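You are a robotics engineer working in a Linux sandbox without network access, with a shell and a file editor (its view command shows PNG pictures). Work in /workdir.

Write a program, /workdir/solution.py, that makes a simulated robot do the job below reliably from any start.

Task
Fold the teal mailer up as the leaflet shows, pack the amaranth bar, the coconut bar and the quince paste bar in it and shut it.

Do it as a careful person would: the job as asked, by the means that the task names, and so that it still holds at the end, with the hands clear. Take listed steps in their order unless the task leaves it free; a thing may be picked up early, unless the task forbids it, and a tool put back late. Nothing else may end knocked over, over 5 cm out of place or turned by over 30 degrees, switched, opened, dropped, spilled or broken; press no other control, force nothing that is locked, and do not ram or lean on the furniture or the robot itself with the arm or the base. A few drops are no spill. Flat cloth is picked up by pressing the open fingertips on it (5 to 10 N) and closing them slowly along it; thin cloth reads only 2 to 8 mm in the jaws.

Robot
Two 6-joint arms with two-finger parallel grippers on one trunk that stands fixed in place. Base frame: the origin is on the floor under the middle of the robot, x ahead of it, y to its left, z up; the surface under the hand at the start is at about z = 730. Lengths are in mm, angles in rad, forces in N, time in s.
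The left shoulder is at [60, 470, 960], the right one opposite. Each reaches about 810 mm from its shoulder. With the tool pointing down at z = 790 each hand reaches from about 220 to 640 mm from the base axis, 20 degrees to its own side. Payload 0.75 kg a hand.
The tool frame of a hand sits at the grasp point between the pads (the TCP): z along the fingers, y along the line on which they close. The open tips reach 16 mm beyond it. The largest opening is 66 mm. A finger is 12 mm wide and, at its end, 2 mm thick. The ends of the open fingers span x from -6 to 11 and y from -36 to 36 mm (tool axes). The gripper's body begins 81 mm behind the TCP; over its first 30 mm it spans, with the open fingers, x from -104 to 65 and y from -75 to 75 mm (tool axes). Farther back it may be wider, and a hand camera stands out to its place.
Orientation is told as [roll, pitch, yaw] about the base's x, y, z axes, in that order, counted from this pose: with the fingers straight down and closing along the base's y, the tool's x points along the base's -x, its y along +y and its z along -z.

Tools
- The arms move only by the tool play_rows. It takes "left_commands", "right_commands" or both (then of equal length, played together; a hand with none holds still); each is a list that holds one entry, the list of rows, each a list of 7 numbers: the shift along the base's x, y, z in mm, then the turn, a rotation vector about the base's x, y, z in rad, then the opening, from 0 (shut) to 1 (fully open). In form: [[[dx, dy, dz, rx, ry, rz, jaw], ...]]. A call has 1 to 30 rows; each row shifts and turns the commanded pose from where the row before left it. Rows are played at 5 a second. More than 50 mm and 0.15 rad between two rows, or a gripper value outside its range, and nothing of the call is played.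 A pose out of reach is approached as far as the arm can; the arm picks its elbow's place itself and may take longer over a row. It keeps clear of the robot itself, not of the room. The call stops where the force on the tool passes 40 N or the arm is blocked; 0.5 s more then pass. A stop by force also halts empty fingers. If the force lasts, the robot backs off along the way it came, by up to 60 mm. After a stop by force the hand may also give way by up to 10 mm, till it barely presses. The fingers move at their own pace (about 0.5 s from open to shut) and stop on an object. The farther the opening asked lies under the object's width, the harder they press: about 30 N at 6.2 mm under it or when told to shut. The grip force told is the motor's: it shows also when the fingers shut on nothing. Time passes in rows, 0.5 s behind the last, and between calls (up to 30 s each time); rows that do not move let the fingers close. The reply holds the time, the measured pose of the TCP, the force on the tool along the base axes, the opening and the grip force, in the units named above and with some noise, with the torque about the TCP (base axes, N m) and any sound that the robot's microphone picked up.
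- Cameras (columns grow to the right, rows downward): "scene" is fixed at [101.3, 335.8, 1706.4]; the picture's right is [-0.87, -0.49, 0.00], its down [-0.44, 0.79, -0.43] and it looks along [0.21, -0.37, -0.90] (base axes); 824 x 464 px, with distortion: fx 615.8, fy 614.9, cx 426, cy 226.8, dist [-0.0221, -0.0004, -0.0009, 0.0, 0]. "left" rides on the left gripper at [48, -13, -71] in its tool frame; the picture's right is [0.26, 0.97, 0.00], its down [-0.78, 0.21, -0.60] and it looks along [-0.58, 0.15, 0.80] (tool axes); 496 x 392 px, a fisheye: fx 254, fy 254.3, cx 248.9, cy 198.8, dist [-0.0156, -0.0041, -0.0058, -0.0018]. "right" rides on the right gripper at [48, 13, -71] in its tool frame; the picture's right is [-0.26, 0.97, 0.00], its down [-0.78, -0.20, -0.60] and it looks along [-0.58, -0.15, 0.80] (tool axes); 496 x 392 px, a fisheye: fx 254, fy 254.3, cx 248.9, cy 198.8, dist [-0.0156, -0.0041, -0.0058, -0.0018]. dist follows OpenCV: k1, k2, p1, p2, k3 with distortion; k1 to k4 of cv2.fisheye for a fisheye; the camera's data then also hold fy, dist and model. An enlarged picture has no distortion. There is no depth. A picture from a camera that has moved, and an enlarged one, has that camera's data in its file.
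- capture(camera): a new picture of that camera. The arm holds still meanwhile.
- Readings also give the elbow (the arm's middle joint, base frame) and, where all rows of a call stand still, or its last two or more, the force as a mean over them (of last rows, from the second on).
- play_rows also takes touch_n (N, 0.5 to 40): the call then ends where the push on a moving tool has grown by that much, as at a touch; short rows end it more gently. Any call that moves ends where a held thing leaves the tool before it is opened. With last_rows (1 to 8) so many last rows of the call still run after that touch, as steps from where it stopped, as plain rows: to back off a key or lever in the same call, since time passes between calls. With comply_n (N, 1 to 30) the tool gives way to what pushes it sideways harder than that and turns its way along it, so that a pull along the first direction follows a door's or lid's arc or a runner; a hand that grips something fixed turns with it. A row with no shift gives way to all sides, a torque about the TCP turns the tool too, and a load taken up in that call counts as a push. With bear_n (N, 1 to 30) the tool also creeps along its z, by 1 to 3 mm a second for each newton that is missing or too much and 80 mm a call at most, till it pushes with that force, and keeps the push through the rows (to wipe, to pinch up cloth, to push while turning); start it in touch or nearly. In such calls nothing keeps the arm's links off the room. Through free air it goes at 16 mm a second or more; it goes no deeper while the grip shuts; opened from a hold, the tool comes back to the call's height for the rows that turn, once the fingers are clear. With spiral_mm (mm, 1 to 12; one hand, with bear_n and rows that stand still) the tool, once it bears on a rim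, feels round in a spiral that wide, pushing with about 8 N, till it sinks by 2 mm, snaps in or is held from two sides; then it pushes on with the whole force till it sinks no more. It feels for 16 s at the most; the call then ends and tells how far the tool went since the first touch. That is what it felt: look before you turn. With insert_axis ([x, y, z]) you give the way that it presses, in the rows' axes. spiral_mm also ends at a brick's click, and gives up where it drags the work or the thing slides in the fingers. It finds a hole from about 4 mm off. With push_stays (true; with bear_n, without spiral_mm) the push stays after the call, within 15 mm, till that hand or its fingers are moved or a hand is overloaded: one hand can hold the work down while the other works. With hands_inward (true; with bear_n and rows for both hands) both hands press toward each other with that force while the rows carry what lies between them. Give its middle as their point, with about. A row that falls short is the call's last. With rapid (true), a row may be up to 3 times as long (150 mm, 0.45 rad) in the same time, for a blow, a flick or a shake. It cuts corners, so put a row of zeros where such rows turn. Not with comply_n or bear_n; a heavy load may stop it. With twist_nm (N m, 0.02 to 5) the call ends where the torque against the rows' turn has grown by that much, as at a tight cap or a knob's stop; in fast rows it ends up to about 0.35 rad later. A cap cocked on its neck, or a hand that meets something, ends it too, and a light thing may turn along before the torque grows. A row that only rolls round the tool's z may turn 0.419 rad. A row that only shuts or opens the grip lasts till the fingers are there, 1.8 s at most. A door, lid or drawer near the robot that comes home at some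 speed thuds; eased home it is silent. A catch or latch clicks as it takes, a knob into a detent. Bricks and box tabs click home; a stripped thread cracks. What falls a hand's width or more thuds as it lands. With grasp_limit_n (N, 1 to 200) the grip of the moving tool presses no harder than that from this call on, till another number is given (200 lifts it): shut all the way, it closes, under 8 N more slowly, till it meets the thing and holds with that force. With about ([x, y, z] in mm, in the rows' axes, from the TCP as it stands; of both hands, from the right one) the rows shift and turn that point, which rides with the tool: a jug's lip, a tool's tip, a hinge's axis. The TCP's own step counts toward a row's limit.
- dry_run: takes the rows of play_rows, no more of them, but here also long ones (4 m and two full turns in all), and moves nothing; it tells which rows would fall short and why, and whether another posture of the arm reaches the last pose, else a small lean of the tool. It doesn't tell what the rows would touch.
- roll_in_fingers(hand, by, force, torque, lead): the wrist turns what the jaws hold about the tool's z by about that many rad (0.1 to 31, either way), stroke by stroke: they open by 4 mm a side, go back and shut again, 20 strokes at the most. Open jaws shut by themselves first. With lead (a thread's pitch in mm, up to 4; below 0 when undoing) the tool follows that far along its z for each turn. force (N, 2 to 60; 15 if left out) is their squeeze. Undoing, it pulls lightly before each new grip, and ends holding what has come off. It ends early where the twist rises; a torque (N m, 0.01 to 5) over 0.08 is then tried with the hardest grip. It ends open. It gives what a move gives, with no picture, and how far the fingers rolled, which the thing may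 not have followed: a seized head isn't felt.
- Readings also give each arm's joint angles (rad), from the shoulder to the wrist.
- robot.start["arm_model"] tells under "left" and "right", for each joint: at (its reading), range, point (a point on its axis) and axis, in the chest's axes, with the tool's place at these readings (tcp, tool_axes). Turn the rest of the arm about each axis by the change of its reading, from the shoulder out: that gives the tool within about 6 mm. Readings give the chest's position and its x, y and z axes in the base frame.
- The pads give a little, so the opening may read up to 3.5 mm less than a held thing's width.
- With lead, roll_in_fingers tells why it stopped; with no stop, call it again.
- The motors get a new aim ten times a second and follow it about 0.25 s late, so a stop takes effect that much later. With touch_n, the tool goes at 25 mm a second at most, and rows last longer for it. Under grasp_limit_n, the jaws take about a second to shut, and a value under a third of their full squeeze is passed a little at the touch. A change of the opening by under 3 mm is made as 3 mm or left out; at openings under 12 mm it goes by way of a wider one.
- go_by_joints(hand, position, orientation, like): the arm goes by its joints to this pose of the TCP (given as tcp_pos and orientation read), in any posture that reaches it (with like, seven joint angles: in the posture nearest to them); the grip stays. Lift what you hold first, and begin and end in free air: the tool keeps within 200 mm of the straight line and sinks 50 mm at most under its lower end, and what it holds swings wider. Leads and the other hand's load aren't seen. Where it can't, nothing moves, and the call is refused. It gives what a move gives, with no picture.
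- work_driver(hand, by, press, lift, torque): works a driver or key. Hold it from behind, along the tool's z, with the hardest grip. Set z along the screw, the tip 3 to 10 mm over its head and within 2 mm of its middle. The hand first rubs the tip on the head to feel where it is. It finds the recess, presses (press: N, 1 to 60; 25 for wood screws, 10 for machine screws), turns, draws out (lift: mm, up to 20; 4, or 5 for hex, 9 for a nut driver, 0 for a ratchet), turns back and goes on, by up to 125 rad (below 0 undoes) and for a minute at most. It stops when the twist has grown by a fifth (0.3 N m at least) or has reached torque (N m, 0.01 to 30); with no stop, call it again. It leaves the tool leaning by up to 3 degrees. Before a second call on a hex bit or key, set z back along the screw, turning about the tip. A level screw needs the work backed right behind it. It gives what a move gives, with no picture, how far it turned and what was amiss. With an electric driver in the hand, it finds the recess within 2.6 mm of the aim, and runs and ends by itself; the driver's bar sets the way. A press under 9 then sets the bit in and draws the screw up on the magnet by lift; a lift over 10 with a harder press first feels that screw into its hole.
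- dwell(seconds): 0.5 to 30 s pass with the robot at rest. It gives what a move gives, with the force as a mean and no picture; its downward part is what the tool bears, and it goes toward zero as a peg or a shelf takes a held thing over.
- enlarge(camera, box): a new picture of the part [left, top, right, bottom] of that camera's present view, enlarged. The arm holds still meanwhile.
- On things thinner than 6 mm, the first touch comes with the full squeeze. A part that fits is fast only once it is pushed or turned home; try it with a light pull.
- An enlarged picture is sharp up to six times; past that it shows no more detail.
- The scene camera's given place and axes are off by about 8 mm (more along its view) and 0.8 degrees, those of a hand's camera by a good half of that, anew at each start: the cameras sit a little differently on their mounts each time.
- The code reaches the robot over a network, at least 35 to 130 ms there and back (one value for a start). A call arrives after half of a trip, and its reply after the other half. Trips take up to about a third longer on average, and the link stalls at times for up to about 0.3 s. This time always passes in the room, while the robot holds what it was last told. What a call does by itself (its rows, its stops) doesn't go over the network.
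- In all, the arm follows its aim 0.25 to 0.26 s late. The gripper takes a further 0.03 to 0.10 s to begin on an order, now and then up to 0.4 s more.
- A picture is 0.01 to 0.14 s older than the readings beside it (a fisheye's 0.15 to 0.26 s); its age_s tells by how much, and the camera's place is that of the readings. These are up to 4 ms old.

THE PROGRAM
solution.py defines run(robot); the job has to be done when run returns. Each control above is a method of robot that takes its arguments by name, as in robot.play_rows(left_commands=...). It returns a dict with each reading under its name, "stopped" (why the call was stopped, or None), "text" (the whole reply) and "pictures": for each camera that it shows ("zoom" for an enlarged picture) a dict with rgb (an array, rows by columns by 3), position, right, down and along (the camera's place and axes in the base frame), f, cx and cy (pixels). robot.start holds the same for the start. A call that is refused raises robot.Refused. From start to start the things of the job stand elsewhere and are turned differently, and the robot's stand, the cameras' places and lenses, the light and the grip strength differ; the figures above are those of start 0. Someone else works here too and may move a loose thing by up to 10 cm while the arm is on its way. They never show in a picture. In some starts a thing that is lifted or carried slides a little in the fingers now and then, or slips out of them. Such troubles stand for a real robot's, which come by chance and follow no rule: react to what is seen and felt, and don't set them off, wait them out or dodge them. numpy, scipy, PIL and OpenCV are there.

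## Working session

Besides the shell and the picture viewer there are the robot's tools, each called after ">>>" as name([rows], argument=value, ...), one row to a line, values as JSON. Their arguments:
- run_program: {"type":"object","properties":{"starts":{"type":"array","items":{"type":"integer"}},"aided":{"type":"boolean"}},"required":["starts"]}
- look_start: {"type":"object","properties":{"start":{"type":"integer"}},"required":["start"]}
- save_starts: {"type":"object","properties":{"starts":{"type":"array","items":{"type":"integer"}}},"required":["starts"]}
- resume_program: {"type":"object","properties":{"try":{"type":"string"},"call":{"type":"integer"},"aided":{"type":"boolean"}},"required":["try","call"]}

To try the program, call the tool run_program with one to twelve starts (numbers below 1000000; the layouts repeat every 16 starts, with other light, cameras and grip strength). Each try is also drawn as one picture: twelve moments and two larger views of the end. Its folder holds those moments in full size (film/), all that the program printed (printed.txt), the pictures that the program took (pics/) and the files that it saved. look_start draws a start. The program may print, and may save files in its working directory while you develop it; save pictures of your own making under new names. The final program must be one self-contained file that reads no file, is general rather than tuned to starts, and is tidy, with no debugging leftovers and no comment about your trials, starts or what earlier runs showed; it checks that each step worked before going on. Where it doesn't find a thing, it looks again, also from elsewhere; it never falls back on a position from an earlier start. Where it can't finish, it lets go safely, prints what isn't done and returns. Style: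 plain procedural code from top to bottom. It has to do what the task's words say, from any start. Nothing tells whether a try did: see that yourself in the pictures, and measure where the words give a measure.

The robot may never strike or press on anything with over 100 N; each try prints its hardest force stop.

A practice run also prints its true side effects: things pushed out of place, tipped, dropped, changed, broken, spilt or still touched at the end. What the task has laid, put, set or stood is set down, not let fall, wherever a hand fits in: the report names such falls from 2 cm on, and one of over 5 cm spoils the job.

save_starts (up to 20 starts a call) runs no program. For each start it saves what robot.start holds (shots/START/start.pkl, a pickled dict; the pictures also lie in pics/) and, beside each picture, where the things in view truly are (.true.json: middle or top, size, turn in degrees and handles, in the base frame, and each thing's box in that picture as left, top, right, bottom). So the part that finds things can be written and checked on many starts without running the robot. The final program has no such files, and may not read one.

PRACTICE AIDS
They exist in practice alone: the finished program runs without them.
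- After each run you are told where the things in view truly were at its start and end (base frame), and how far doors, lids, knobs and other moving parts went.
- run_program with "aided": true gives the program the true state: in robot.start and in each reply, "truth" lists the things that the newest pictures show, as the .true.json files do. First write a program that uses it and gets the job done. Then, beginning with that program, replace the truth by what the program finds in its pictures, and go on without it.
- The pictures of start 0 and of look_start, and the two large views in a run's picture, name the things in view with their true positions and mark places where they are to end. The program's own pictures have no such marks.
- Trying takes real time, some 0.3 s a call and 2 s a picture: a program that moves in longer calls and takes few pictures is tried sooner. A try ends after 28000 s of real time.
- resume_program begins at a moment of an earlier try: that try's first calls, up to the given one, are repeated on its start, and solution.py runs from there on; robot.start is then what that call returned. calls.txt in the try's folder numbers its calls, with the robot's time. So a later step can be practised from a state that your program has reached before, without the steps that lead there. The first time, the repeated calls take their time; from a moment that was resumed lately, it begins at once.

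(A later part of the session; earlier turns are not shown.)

```bash
cd /workdir; ls -la . src dev; wc -l src/*.py; cat dev/g1.py; cat dev/mk.sh
```

```text
.:
total 140
drwxr-xr-x  9 agent agent  4096 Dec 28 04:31 .
drwxr-xr-x 22 root  root   4096 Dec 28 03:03 ..
drwxr-xr-x  2 agent agent  4096 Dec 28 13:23 __pycache__
drwxr-xr-x  3 agent agent  4096 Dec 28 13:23 dev
-rw-r--r--  1 agent agent  1159 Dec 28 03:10 geo.py
drwxr-xr-x  2 agent agent  4096 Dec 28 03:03 pics
drwxr-xr-x 97 agent agent  4096 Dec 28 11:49 runs
drwxr-xr-x 18 agent agent  4096 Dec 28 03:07 shots
-rw-r--r--  1 agent agent   344 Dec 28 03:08 show.py
-rw-r--r--  1 agent agent 95726 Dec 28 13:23 solution.py
drwxr-xr-x  2 agent agent  4096 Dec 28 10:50 src
drwxr-xr-x  3 agent agent  4096 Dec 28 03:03 start0

dev:
total 2132
drwxr-xr-x 3 agent agent    4096 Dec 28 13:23 .
drwxr-xr-x 9 agent agent    4096 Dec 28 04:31 ..
-rw-r--r-- 1 agent agent     433 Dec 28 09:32 b0.py
-rw-r--r-- 1 agent agent    1208 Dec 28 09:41 b1.py
-rw-r--r-- 1 agent agent    3202 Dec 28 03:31 base.py
-rw-r--r-- 1 agent agent  109943 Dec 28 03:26 cal_all.pkl
-rw-r--r-- 1 agent agent    4820 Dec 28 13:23 dry.py
-rw-r--r-- 1 agent agent    1203 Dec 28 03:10 e1.py
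-rw-r--r-- 1 agent agent    1120 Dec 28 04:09 e10.py
-rw-r--r-- 1 agent agent     908 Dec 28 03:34 e2.py
-rw-r--r-- 1 agent agent    1285 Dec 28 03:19 e3.py
-rw-r--r-- 1 agent agent     688 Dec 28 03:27 e4.py
-rw-r--r-- 1 agent agent    1195 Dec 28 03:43 e5.py
-rw-r--r-- 1 agent agent     735 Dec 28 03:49 e6.py
-rw-r--r-- 1 agent agent     975 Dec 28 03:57 e7.py
-rw-r--r-- 1 agent agent    1298 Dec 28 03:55 e8.py
-rw-r--r-- 1 agent agent    1106 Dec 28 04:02 e9.py
-rw-r--r-- 1 agent agent     285 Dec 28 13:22 ed.py
-rw-r--r-- 1 agent agent    2255 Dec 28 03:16 exp.py
-rw-r--r-- 1 agent agent     376 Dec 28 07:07 exp1.txt
-rw-r--r-- 1 agent agent      78 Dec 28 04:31 f1.py
-rw-r--r-- 1 agent agent    4410 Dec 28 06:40 f10.py
-rw-r--r-- 1 agent agent    4138 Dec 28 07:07 f11.py
-rw-r--r-- 1 agent agent    2081 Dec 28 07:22 f12.py
-rw-r--r-- 1 agent agent    3459 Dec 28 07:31 f13.py
-rw-r--r-- 1 agent agent     911 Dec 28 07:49 f14.py
-rw-r--r-- 1 agent agent    1424 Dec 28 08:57 f15.py
-rw-r--r-- 1 agent agent    1356 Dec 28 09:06 f16.py
-rw-r--r-- 1 agent agent    2146 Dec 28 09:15 f17.py
-rw-r--r-- 1 agent agent     868 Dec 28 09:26 f18.py
-rw-r--r-- 1 agent agent    1858 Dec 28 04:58 f2.py
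-rw-r--r-- 1 agent agent    2294 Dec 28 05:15 f3.py
-rw-r--r-- 1 agent agent    2402 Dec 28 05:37 f4.py
-rw-r--r-- 1 agent agent    2056 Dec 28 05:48 f5.py
-rw-r--r-- 1 agent agent    2855 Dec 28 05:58 f6.py
-rw-r--r-- 1 agent agent    1937 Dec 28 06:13 f7.py
-rw-r--r-- 1 agent agent    1082 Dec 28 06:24 f8.py
-rw-r--r-- 1 agent agent    2047 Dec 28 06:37 f9.py
-rw-r--r-- 1 agent agent     269 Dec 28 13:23 g1.py
-rw-r--r-- 1 agent agent    2242 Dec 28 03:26 hand.py
-rw-r--r-- 1 agent agent    5447 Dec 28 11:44 harness.py
-rw-r--r-- 1 agent agent    1540 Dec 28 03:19 kin.py
-rw-r--r-- 1 agent agent     762 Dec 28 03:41 lay.py
-rw-r--r-- 1 agent agent     289 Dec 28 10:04 lg.sh
-rw-r--r-- 1 agent agent     201 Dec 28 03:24 lib.py
-rw-r--r-- 1 agent agent     925 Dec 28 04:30 lib2.py
-rw-r--r-- 1 agent agent     106 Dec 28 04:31 mk.sh
-rw-r--r-- 1 agent agent    4958 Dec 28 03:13 model.py
-rw-r--r-- 1 agent agent     676 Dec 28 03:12 mont.py
-rw-r--r-- 1 agent agent    7342 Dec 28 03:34 mot.py
-rw-r--r-- 1 agent agent    2556 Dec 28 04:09 mot2.py
-rw-r--r-- 1 agent agent     528 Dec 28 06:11 opt.py
-rw-r--r-- 1 agent agent    1029 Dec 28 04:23 p1.py
-rw-r--r-- 1 agent agent     918 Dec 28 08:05 p10.py
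-rw-r--r-- 1 agent agent    1206 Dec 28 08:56 p11.py
-rw-r--r-- 1 agent agent    1724 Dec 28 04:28 p2.py
-rw-r--r-- 1 agent agent     667 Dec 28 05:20 p3.py
-rw-r--r-- 1 agent agent     763 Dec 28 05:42 p4.py
-rw-r--r-- 1 agent agent     979 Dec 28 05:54 p5.py
-rw-r--r-- 1 agent agent     662 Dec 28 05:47 p6.py
-rw-r--r-- 1 agent agent    1295 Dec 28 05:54 p7.py
-rw-r--r-- 1 agent agent     691 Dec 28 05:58 p8.py
-rw-r--r-- 1 agent agent     661 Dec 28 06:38 p9.py
-rw-r--r-- 1 agent agent     861 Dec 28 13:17 pic.py
-rw-r--r-- 1 agent agent    3311 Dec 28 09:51 pk.py
-rw-r--r-- 1 agent agent    4533 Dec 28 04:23 pl.py
-rw-r--r-- 1 agent agent    3508 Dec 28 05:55 pl2.py
-rw-r--r-- 1 agent agent 1680044 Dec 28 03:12 rect.png
-rw-r--r-- 1 agent agent    1099 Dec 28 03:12 rect.py
-rw-r--r-- 1 agent agent    1130 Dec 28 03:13 rect2.py
drwxr-xr-x 2 agent agent    4096 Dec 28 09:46 src_old
-rw-r--r-- 1 agent agent     810 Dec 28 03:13 t1.py
-rw-r--r-- 1 agent agent     878 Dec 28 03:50 t10.py
-rw-r--r-- 1 agent agent    1012 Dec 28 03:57 t11.py
-rw-r--r-- 1 agent agent    1058 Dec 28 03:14 t2.py
-rw-r--r-- 1 agent agent    3043 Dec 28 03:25 t3.py
-rw-r--r-- 1 agent agent     807 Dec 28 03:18 t4.py
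-rw-r--r-- 1 agent agent    1207 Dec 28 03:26 t5.py
-rw-r--r-- 1 agent agent     355 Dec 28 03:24 t6.py
-rw-r--r-- 1 agent agent     935 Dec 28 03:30 t7.py
-rw-r--r-- 1 agent agent    1781 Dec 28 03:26 t8.py
-rw-r--r-- 1 agent agent     742 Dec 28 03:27 t9.py
-rw-r--r-- 1 agent agent     767 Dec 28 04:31 u1.py
-rw-r--r-- 1 agent agent    1152 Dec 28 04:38 u2.py
-rw-r--r-- 1 agent agent     391 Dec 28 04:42 u3.py
-rw-r--r-- 1 agent agent    1667 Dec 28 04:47 u4.py
-rw-r--r-- 1 agent agent    2432 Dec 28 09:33 v1.py
-rw-r--r-- 1 agent agent     243 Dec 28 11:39 v2.py
-rw-r--r-- 1 agent agent     500 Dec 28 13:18 v3.py
-rw-r--r-- 1 agent agent    1060 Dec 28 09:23 w1.py

src:
total 120
drwxr-xr-x 2 agent agent  4096 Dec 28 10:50 .
drwxr-xr-x 9 agent agent  4096 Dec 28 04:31 ..
-rw-r--r-- 1 agent agent  6571 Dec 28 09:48 a_geom.py
-rw-r--r-- 1 agent agent 10201 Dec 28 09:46 b_arm.py
-rw-r--r-- 1 agent agent 13676 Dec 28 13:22 c_see.py
-rw-r--r-- 1 agent agent 11369 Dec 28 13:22 d_track.py
-rw-r--r-- 1 agent agent  4430 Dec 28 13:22 e_drag.py
-rw-r--r-- 1 agent agent  9179 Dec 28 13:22 f_fold.py
-rw-r--r-- 1 agent agent 10088 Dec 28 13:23 g_sides.py
-rw-r--r-- 1 agent agent  4358 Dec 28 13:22 h_lid.py
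-rw-r--r-- 1 agent agent  5658 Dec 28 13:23 i_bars.py
-rw-r--r-- 1 agent agent 11657 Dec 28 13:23 j_pack.py
-rw-r--r-- 1 agent agent  2823 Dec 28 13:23 k_main.py
  167 src/a_geom.py
  241 src/b_arm.py
  237 src/c_see.py
  232 src/d_track.py
   91 src/e_drag.py
  194 src/f_fold.py
  233 src/g_sides.py
  108 src/h_lid.py
   99 src/i_bars.py
  251 src/j_pack.py
   75 src/k_main.py
 1928 total
TUCK_TOP, TUCK_WANTED = [(100, 58), (112, 65), (128, 74)][START % 3]
FRONT_BRACE, FRONT_FORCE = [(6, 15), (6, 19)][START // 3 % 2]
LID_BACK, TUCK_IN = -88, 114
MAXAMISS = 4
def body(robot):
    note('VARIANT', TUCK_TOP, FRONT_BRACE, FRONT_FORCE); begin(robot); steps()
cd /workdir; cat src/[a-y]_*.py dev/harness.py dev/$1.py > solution.py; python3 -m py_compile solution.py
```

```bash
cd /workdir; cat src/a_geom.py src/b_arm.py
```

```text
import time
from itertools import chain
from types import SimpleNamespace

import cv2
import numpy as np
from scipy.optimize import least_squares
from scipy.spatial.transform import Rotation

LEFT, RIGHT = 'left', 'right'
SIDE = {LEFT: 1, RIGHT: -1}
OTHER = {LEFT: RIGHT, RIGHT: LEFT}
UP = np.array([0., 0., 1.])

world = SimpleNamespace()                       # robot, newest reply, scene camera, who holds what
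box = SimpleNamespace()                         # the mailer's place and crease angles
arms = {hand: SimpleNamespace() for hand in SIDE}


class Amiss(Exception):
    """A step has not gone as planned."""


# ---------------------------------------------------------------- geometry

def unit(v):
    return np.asarray(v, float) / np.linalg.norm(v)


def turn_by(vector):
    return cv2.Rodrigues(np.asarray(vector, float))[0]


def turn_of(matrix):
    return Rotation.from_matrix(matrix).as_rotvec()


def about_y(angle):
    c, s = np.cos(angle), np.sin(angle)
    return np.array([[c, 0, s], [0, 1, 0], [-s, 0, c]])


def about_z(angle):
    c, s = np.cos(angle), np.sin(angle)
    return np.array([[c, -s, 0], [s, c, 0], [0, 0, 1]])


def heading(matrix):
    return np.arctan2(matrix[1, 0], matrix[0, 0])


def inside(polygon, points):
    a, b = polygon[None], np.roll(polygon, -1, 0)[None]
    x, y = points[:, :1], points[:, 1:2]
    cut = a[..., 0] + (b[..., 0] - a[..., 0]) * (y - a[..., 1]) / (b[..., 1] - a[..., 1] + 1e-9)
    return (((a[..., 1] > y) != (b[..., 1] > y)) & (x < cut)).sum(1) % 2 == 1


# ---------------------------------------------------------------- the mailer
# The mailer's frame lies in the middle of its floor: x to the right wall, y to the lid, z up.

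HALF_CARD = 1.5


def mailer_panels():
    """Each panel's parent, a point on its crease, the crease's direction and its flat outline."""
    def mirrored(half):
        return half + [(-x, y) for x, y in half[::-1]]

    table = {
        'floor': (None, (0, 0), (0, 0), mirrored([(83.3, -51.5), (83.3, 51.5)])),
        'front': ('floor', (0, -51.5), (-1, 0), mirrored(
            [(1, -99.2), (6, -100.8), (9.4, -104.4), (11.2, -110.1), (80.3, -110.1), (80.3, -51.5)])),
        'back': ('floor', (0, 51.5), (1, 0), mirrored([(80.3, 51.5), (80.3, 110.6)])),
        'lid': ('back', (0, 110.6), (1, 0), mirrored([(72.6, 110.6), (72.6, 210)])),
        'tuck': ('lid', (0, 210), (1, 0), mirrored(
            [(67.5, 210), (67.5, 241.4), (65.9, 249.3), (61, 256.6), (54.2, 261.2), (45.7, 262.9)]))}
    for hand, side in SIDE.items():
        for name, parent, crease, outline in (
                ('outer', 'floor', 83.3,
                 [(83.3, -51.6), (89, -53), (142.4, -53), (142.4, 53), (89, 53), (83.3, 51.6)]),
                ('top', hand + ' outer', 142.4, [(142.4, -48.7), (149.2, -48.4), (149.2, 48.4), (142.4, 48.7)]),
                ('inner', hand + ' top', 149.2, [(149.2, -48.4), (205.6, -45.5), (205.6, 45.5), (149.2, 48.4)]),
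                ('front ear', 'front', 79.9,
                 [(79.9, -108), (101.8, -106.8), (127, -92.4), (127, -59), (122.8, -54.7), (79.9, -54.7)]),
                ('back ear', 'back', 79.9,
                 [(79.9, 54.7), (122.8, 54.7), (127, 59), (127, 92.4), (101.8, 106.8), (79.9, 108)]),
                ('wing', 'lid', 72.1,
                 [(72.1, 113.4), (80, 114.4), (85.8, 116.7), (96.6, 123.6), (105.8, 132.6), (114, 143),
                  (121.9, 155.6), (121.9, 186), (72.1, 204.2)])):
            table[f'{hand} {name}'] = (parent, (-side * crease, 0), (0, side),
                                       [(-side * x, y) for x, y in outline][::-side])
    return {name: SimpleNamespace(parent=parent, pivot=np.array([*pivot, 0.]), axis=np.array([*axis, 0.]),
                                  outline=np.array(outline, float))
            for name, (parent, pivot, axis, outline) in table.items()}


PANELS = mailer_panels()


def panel_frames(angles):
    """Turn and shift that bring each panel from the flat blank to its folded place."""
    frames = {None: (np.eye(3), np.zeros(3))}
    for name, panel in PANELS.items():
        fold = turn_by(panel.axis * np.radians(angles.get(name, 0)))
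        turn, shift = frames[panel.parent]
        frames[name] = (turn @ fold, turn @ (panel.pivot - fold @ panel.pivot) + shift)
    del frames[None]
    return frames


def edge_samples():
    """Points along the rims of both faces of all panels: their panel's number, place and direction."""
    found = []
    for number, panel in enumerate(PANELS.values()):
        steps = np.roll(panel.outline, -1, 0) - panel.outline
        beyond = panel.outline + steps / 2 + [.8 * unit([y, -x]) for x, y in steps]
        panel.creased = np.any([inside(other.outline, beyond) for other in PANELS.values()], 0)
        for start, step in zip(panel.outline, steps):
            count = int(np.linalg.norm(step) / 4.5)
            found += [(number, *(start + step * (i + .5) / count), face, *unit(step), 0)
                      for i in range(count) for face in (-HALF_CARD, HALF_CARD)]
    found = np.array(found)
    return found[:, 0].astype(int), found[:, 1:4], found[:, 4:7]


EDGE_PANEL, EDGE_POINT, EDGE_ALONG = edge_samples()


def at(x, y, z):
    """A point of the mailer's frame in the base frame."""
    return box.centre + box.turn @ [x, y, z]


def table_height():
    return box.centre[2] - HALF_CARD


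def in_box(point):
    return (point - box.centre) @ box.turn


def on_panel(name, point, angles=None):
    """Where a point of the flat blank is now, or would be with some crease angles changed."""
    turn, shift = panel_frames({**box.angles, **(angles or {})})[name]
    return at(*(turn @ np.asarray(point, float) + shift))


def tilt(lean, toward):
    side = np.radians(toward)
    return turn_by(np.radians(lean) * np.array([-np.sin(side), np.cos(side), 0]))


def leaning(lean, toward, spin):
    """Fingers down, the camera on the side `spin`, the wrist leant to the side `toward` (degrees)."""
    return tilt(lean, toward) @ about_z(np.radians(spin)) @ np.diag([1., -1, -1])


def tool(hand, lean, toward, spin, second_lean=(0, 0)):
    """The same in the mailer's frame, and then leant to another side: told for the right hand, mirrored for the left."""
    turn = tilt(*second_lean) @ leaning(lean, toward, spin)
    return box.turn @ (turn if hand == RIGHT else np.diag([-1, 1, 1]) @ turn @ np.diag([1, -1, 1]))


def own(hand, x, y, z=0.):
    """A point told for the right hand's half of the mailer, in this hand's half."""
    return np.array([-SIDE[hand] * x, y, z], float)

# ---------------------------------------------------------------- the arms

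DOWN = np.diag([-1., 1., -1.])                  # the tool's axes at orientation zero
TIP = np.array([3.5, 0, 17.3])                  # between the fingers' ends, in the tool frame
OPENING = 66.
LINKS = np.array([(0, 0, 0), (60, 0, 300), (0, 0, 0), (0, 0, 300), (0, 0, 0), (0, 0, 200.)])
STIFFNESS = np.array([240, 265, 227, 60, 80, 20.])              # N m per rad
FRICTION = np.array([3.5, 17.3, 7.8, 4.6, 4.9, 5.8]) * 1e-3     # how far a moving joint trails for it
SHOULDER_STOP, ELBOW_STRAIGHT = 1.215, .3
ERROR_SPREAD = np.array([.02, .02, .02, .04, .04, .04, 4, 4, 3, 1.5, 1.5, 1.5])


def shoulder(hand):
    return np.array([60., 470 * SIDE[hand], 960])


def forward(hand, joints):
    place, turn = shoulder(hand), np.eye(3)
    for number, (angle, link) in enumerate(zip(joints, LINKS)):
        turn = turn @ (about_y(angle) if number in (1, 2, 4) else about_z(-SIDE[hand] * angle))
        place = place + turn @ link
    return place, turn


def inverse(hand, place, turn, near=None):
    """The joint angles for a pose of the TCP, or None out of reach."""
    side, upper, bend = SIDE[hand], np.hypot(60, 300), np.arctan2(60, 300)
    wrist = place - 200 * turn[:, 2] - shoulder(hand)
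    span = np.linalg.norm(wrist)
    if span > upper + 299.5:
        return None
    swing = np.arctan2(wrist[1], wrist[0])
    lift = (np.arctan2(np.hypot(*wrist[:2]), wrist[2]) - bend
            - np.arccos(np.clip((upper ** 2 + span ** 2 - 300 ** 2) / (2 * upper * span), -1, 1)))
    elbow = np.pi + bend - np.arccos(np.clip((upper ** 2 + 300 ** 2 - span ** 2) / (600 * upper), -1, 1))
    rest = (about_z(swing) @ about_y(lift + elbow)).T @ turn
    postures = [np.array([-side * swing, lift, elbow, -side * np.arctan2(g * rest[1, 2], g * rest[0, 2]),
                          g * np.arccos(np.clip(rest[2, 2], -1, 1)),
                          -side * np.arctan2(g * rest[2, 1], -g * rest[2, 0])]) for g in (1, -1)]
    return postures[0] if near is None else min(postures, key=lambda q: np.abs(q - near)[3:5].sum())


def take_in(reply):
    world.reply = reply
    world.clicks += 'heard: click' in reply['text']


def read_pose(hand):
    reply = world.reply
    return (np.array(reply[hand + '_tcp_pos'], float),
            Rotation.from_euler('xyz', reply[hand + '_orientation']).as_matrix() @ DOWN)


def read_joints(hand):
    told = np.delete(np.array(world.reply[hand + '_joint angles'], float), 2)
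    exact = inverse(hand, *read_pose(hand), told)
    return told if exact is None else exact


def tip_at(hand, joints, errors=None):
    """The fingertips' true pose at these readings, given the arm's measured errors."""
    errors = arms[hand].errors if errors is None else errors
    place, turn = forward(hand, joints + errors[:6])
    return place + errors[6:9] + turn @ (errors[9:] + TIP), turn


def tip_pose(hand, joints=None):
    place, turn = tip_at(hand, read_joints(hand) if joints is None else joints)
    return place + arms[hand].offset, turn


def joints_for(hand, tip, turn, near=None):
    arm = arms[hand]
    joints = inverse(hand, tip - arm.offset - arm.errors[6:9] - turn @ (arm.errors[9:] + TIP), turn, near)
    if joints is None or joints[1] - arm.errors[1] > SHOULDER_STOP or joints[2] - arm.errors[2] < ELBOW_STRAIGHT:
        raise Amiss(f'a place is out of the {hand} arm\'s reach')
    return joints - arm.errors[:6]


def giving(joints, work):
    """How far the soft joints give under the load whose work (N m) at a posture is `work`."""
    return np.array([work(joints + nudge) - work(joints) for nudge in 1e-5 * np.eye(6)]) / 1e-5 / STIFFNESS


def leads(hand, joints):
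    """How far the command has to be ahead of each joint, when it rises and when it falls."""
    def weight(q):
        place, turn = forward(hand, q)
        return 3.01 * np.cos(q[1]) - .6 * np.sin(q[1]) + .00525 * place[2] - .606 * turn[2, 2] - .019 * turn[2, 0]

    sag = giving(joints, weight)
    return sag + np.outer([1, -1], FRICTION + .22 * np.abs(sag)) + arms[hand].extra_leads


def trail(hand):
    """How far the commanded joints are ahead of the read ones."""
    joints = read_joints(hand)
    commanded = inverse(hand, *arms[hand].command, joints)
    return leads(hand, joints).mean(0) if commanded is None else commanded - joints


def anchor(hand):
    """Plan on from where the arm has really got to, without load."""
    arm = arms[hand]
    arm.joints = arm.aim = read_joints(hand)
    arm.travelled, arm.push = np.zeros(6), np.zeros(3)
    rising, falling = leads(hand, arm.joints)
    arm.slack = np.clip((trail(hand) - falling) / (rising - falling), 0, 1)


def row_to(hand, joints, jaw, push):
    """The rows to one posture: each joint's command is led by its friction, its sag and the push."""
    arm = arms[hand]
    aim = joints + (giving(joints, lambda q: tip_at(hand, q)[0] @ push / 1000) if push.any() else 0)
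    change = aim - arm.aim
    moves = np.abs(change) > .0012
    arm.slack = np.where(moves, change > 0, arm.slack)
    arm.travelled = np.where(moves, change + arm.travelled * (change * arm.travelled > 0), arm.travelled)
    rising, falling = leads(hand, joints)
    place, turn = forward(hand, aim + falling + arm.slack * (rising - falling))
    shift, twist = place - arm.command[0], turn_of(turn @ arm.command[1].T)
    count = int(max(np.linalg.norm(shift) / 48, np.linalg.norm(twist) / .145)) + 1
    arm.command, arm.aim = (place, turn), np.where(moves, aim, arm.aim)
    arm.joints, arm.jaw, arm.push = joints, jaw, push
    return [[*map(float, shift / count), *map(float, twist / count), float(jaw)]] * count


def rows_to(hand, tip=None, turn=None, jaw=None, push=None, step=10):
    """Rows straight from the planned pose to a new one; what isn't given is kept."""
    arm, rows = arms[hand], []
    (old_tip, old_turn), old_jaw, old_push = tip_pose(hand, arm.joints), arm.jaw, arm.push
    arm.turn = arm.turn if turn is None else turn
    shift = np.zeros(3) if tip is None else tip - old_tip
    twist = turn_of(arm.turn @ old_turn.T)
    opening = 0 if jaw is None else jaw - old_jaw
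    load = np.zeros(3) if push is None else push - old_push
    count = int(max(np.linalg.norm(shift) / step, 130 * np.linalg.norm(twist) / step, np.linalg.norm(load) / 4.1)) + 1
    for part in np.arange(1, count + 1) / count:
        joints = joints_for(hand, old_tip + shift * part, turn_by(twist * part) @ old_turn, arm.joints)
        rows += row_to(hand, joints, np.clip(old_jaw + opening * part, 0, 1), old_push + load * part)
    return rows


def command_outright(hand, joints):
    """Go to these joint angles; after it the commanded pose is known, whatever it was before."""
    arm = arms[hand]
    arm.command = forward(hand, joints)
    take_in(world.robot.go_by_joints(
        hand=hand, position=arm.command[0].tolist(), like=np.insert(joints, 2, 0).tolist(),
        orientation=Rotation.from_matrix(arm.command[1] @ DOWN).as_euler('xyz').tolist()))
    anchor(hand)


def resync(hand):
    """After a stop or another call that has changed the commanded pose by itself."""
    command_outright(hand, read_joints(hand) + leads(hand, read_joints(hand)).mean(0))


def play(rows, **options):
    """Play the rows of one hand or both."""
    length = max(map(len, rows.values()))
    rows = {hand: part + [[0.] * 6 + part[-1][6:]] * (length - len(part)) for hand, part in rows.items()}
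    for first in range(0, length, 30):
        take_in(world.robot.play_rows(
            **{hand + '_commands': [part[first:first + 30]] for hand, part in rows.items()}, **options))
        if world.reply['stopped'] or 'out of reach' in world.reply['text']:
            raise Amiss(f'a move was cut short ({world.reply["stopped"] or "out of reach"})')


def move(hand, *tips, **how):
    play({hand: [row for tip in tips or [None] for row in rows_to(hand, tip, **how)]})


def set_jaw(hand, jaw, **options):
    """Open or shut the fingers where they are."""
    arms[hand].jaw = jaw
    play({hand: [[0.] * 6 + [float(jaw)]] * 3}, **options)


def learn_leads(hand):
    """After a move through free air: how far each joint has trailed in the direction that it went."""
    arm, behind = arms[hand], trail(hand)
    rising = arm.travelled > 0
    miss = np.clip(behind - np.where(rising, *leads(hand, arm.joints)), -.012, .012) * (np.abs(arm.travelled) > .015)
    arm.extra_leads = arm.extra_leads + miss * np.where([rising, ~rising], .5, .1)
    anchor(hand)


def place_tip(hand, tip, turn=None, jaw=None, tries=2, step=15):
    """Straight through free air, and once more if the tip isn't there."""
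    for _ in range(tries):
        anchor(hand)
        move(hand, tip, turn=turn, jaw=jaw, step=step)
        learn_leads(hand)
        if np.linalg.norm(tip_pose(hand)[0] - tip) < 1:
            break


def rows_by_joints(hand, tip, turn, jaw):
    arm = arms[hand]
    anchor(hand)
    start, goal = arm.joints, joints_for(hand, tip, turn)
    count = int(max(np.linalg.norm(tip - tip_pose(hand)[0]) / 40, np.abs(goal - start).max() / .13)) + 1
    arm.turn = turn
    return [row for i in range(count)
            for row in row_to(hand, start + (goal - start) * (i + 1) / count, arm.jaw if jaw is None else jaw, arm.push)]


def travel(hand, tip, turn, jaw=None):
    """A long way through free air, straight in the joints."""
    travel_both({hand: (tip, turn, jaw)})


def travel_both(goals):
    play({hand: rows_by_joints(hand, *goal) for hand, goal in goals.items()})
    for hand in goals:
        learn_leads(hand)


def touch_down(hand, point, force):
    """Lower the tip onto a level face at this point and press; the height at which it stands."""
    play({hand: rows_to(hand, point, step=6) + rows_to(hand, push=-force * UP)})
    return tip_pose(hand)[0][2]


def lift(hand, height, step=20):
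    anchor(hand)
    move(hand, tip_pose(hand)[0] + height * UP, step=step)


def draw_back(hand, length, step=20):
    """Leave along the fingers' own line."""
    anchor(hand)
    tip, turn = tip_pose(hand)
    move(hand, tip - length * turn[:, 2], step=step)


def wait(seconds):
    take_in(world.robot.dwell(seconds=seconds))
```

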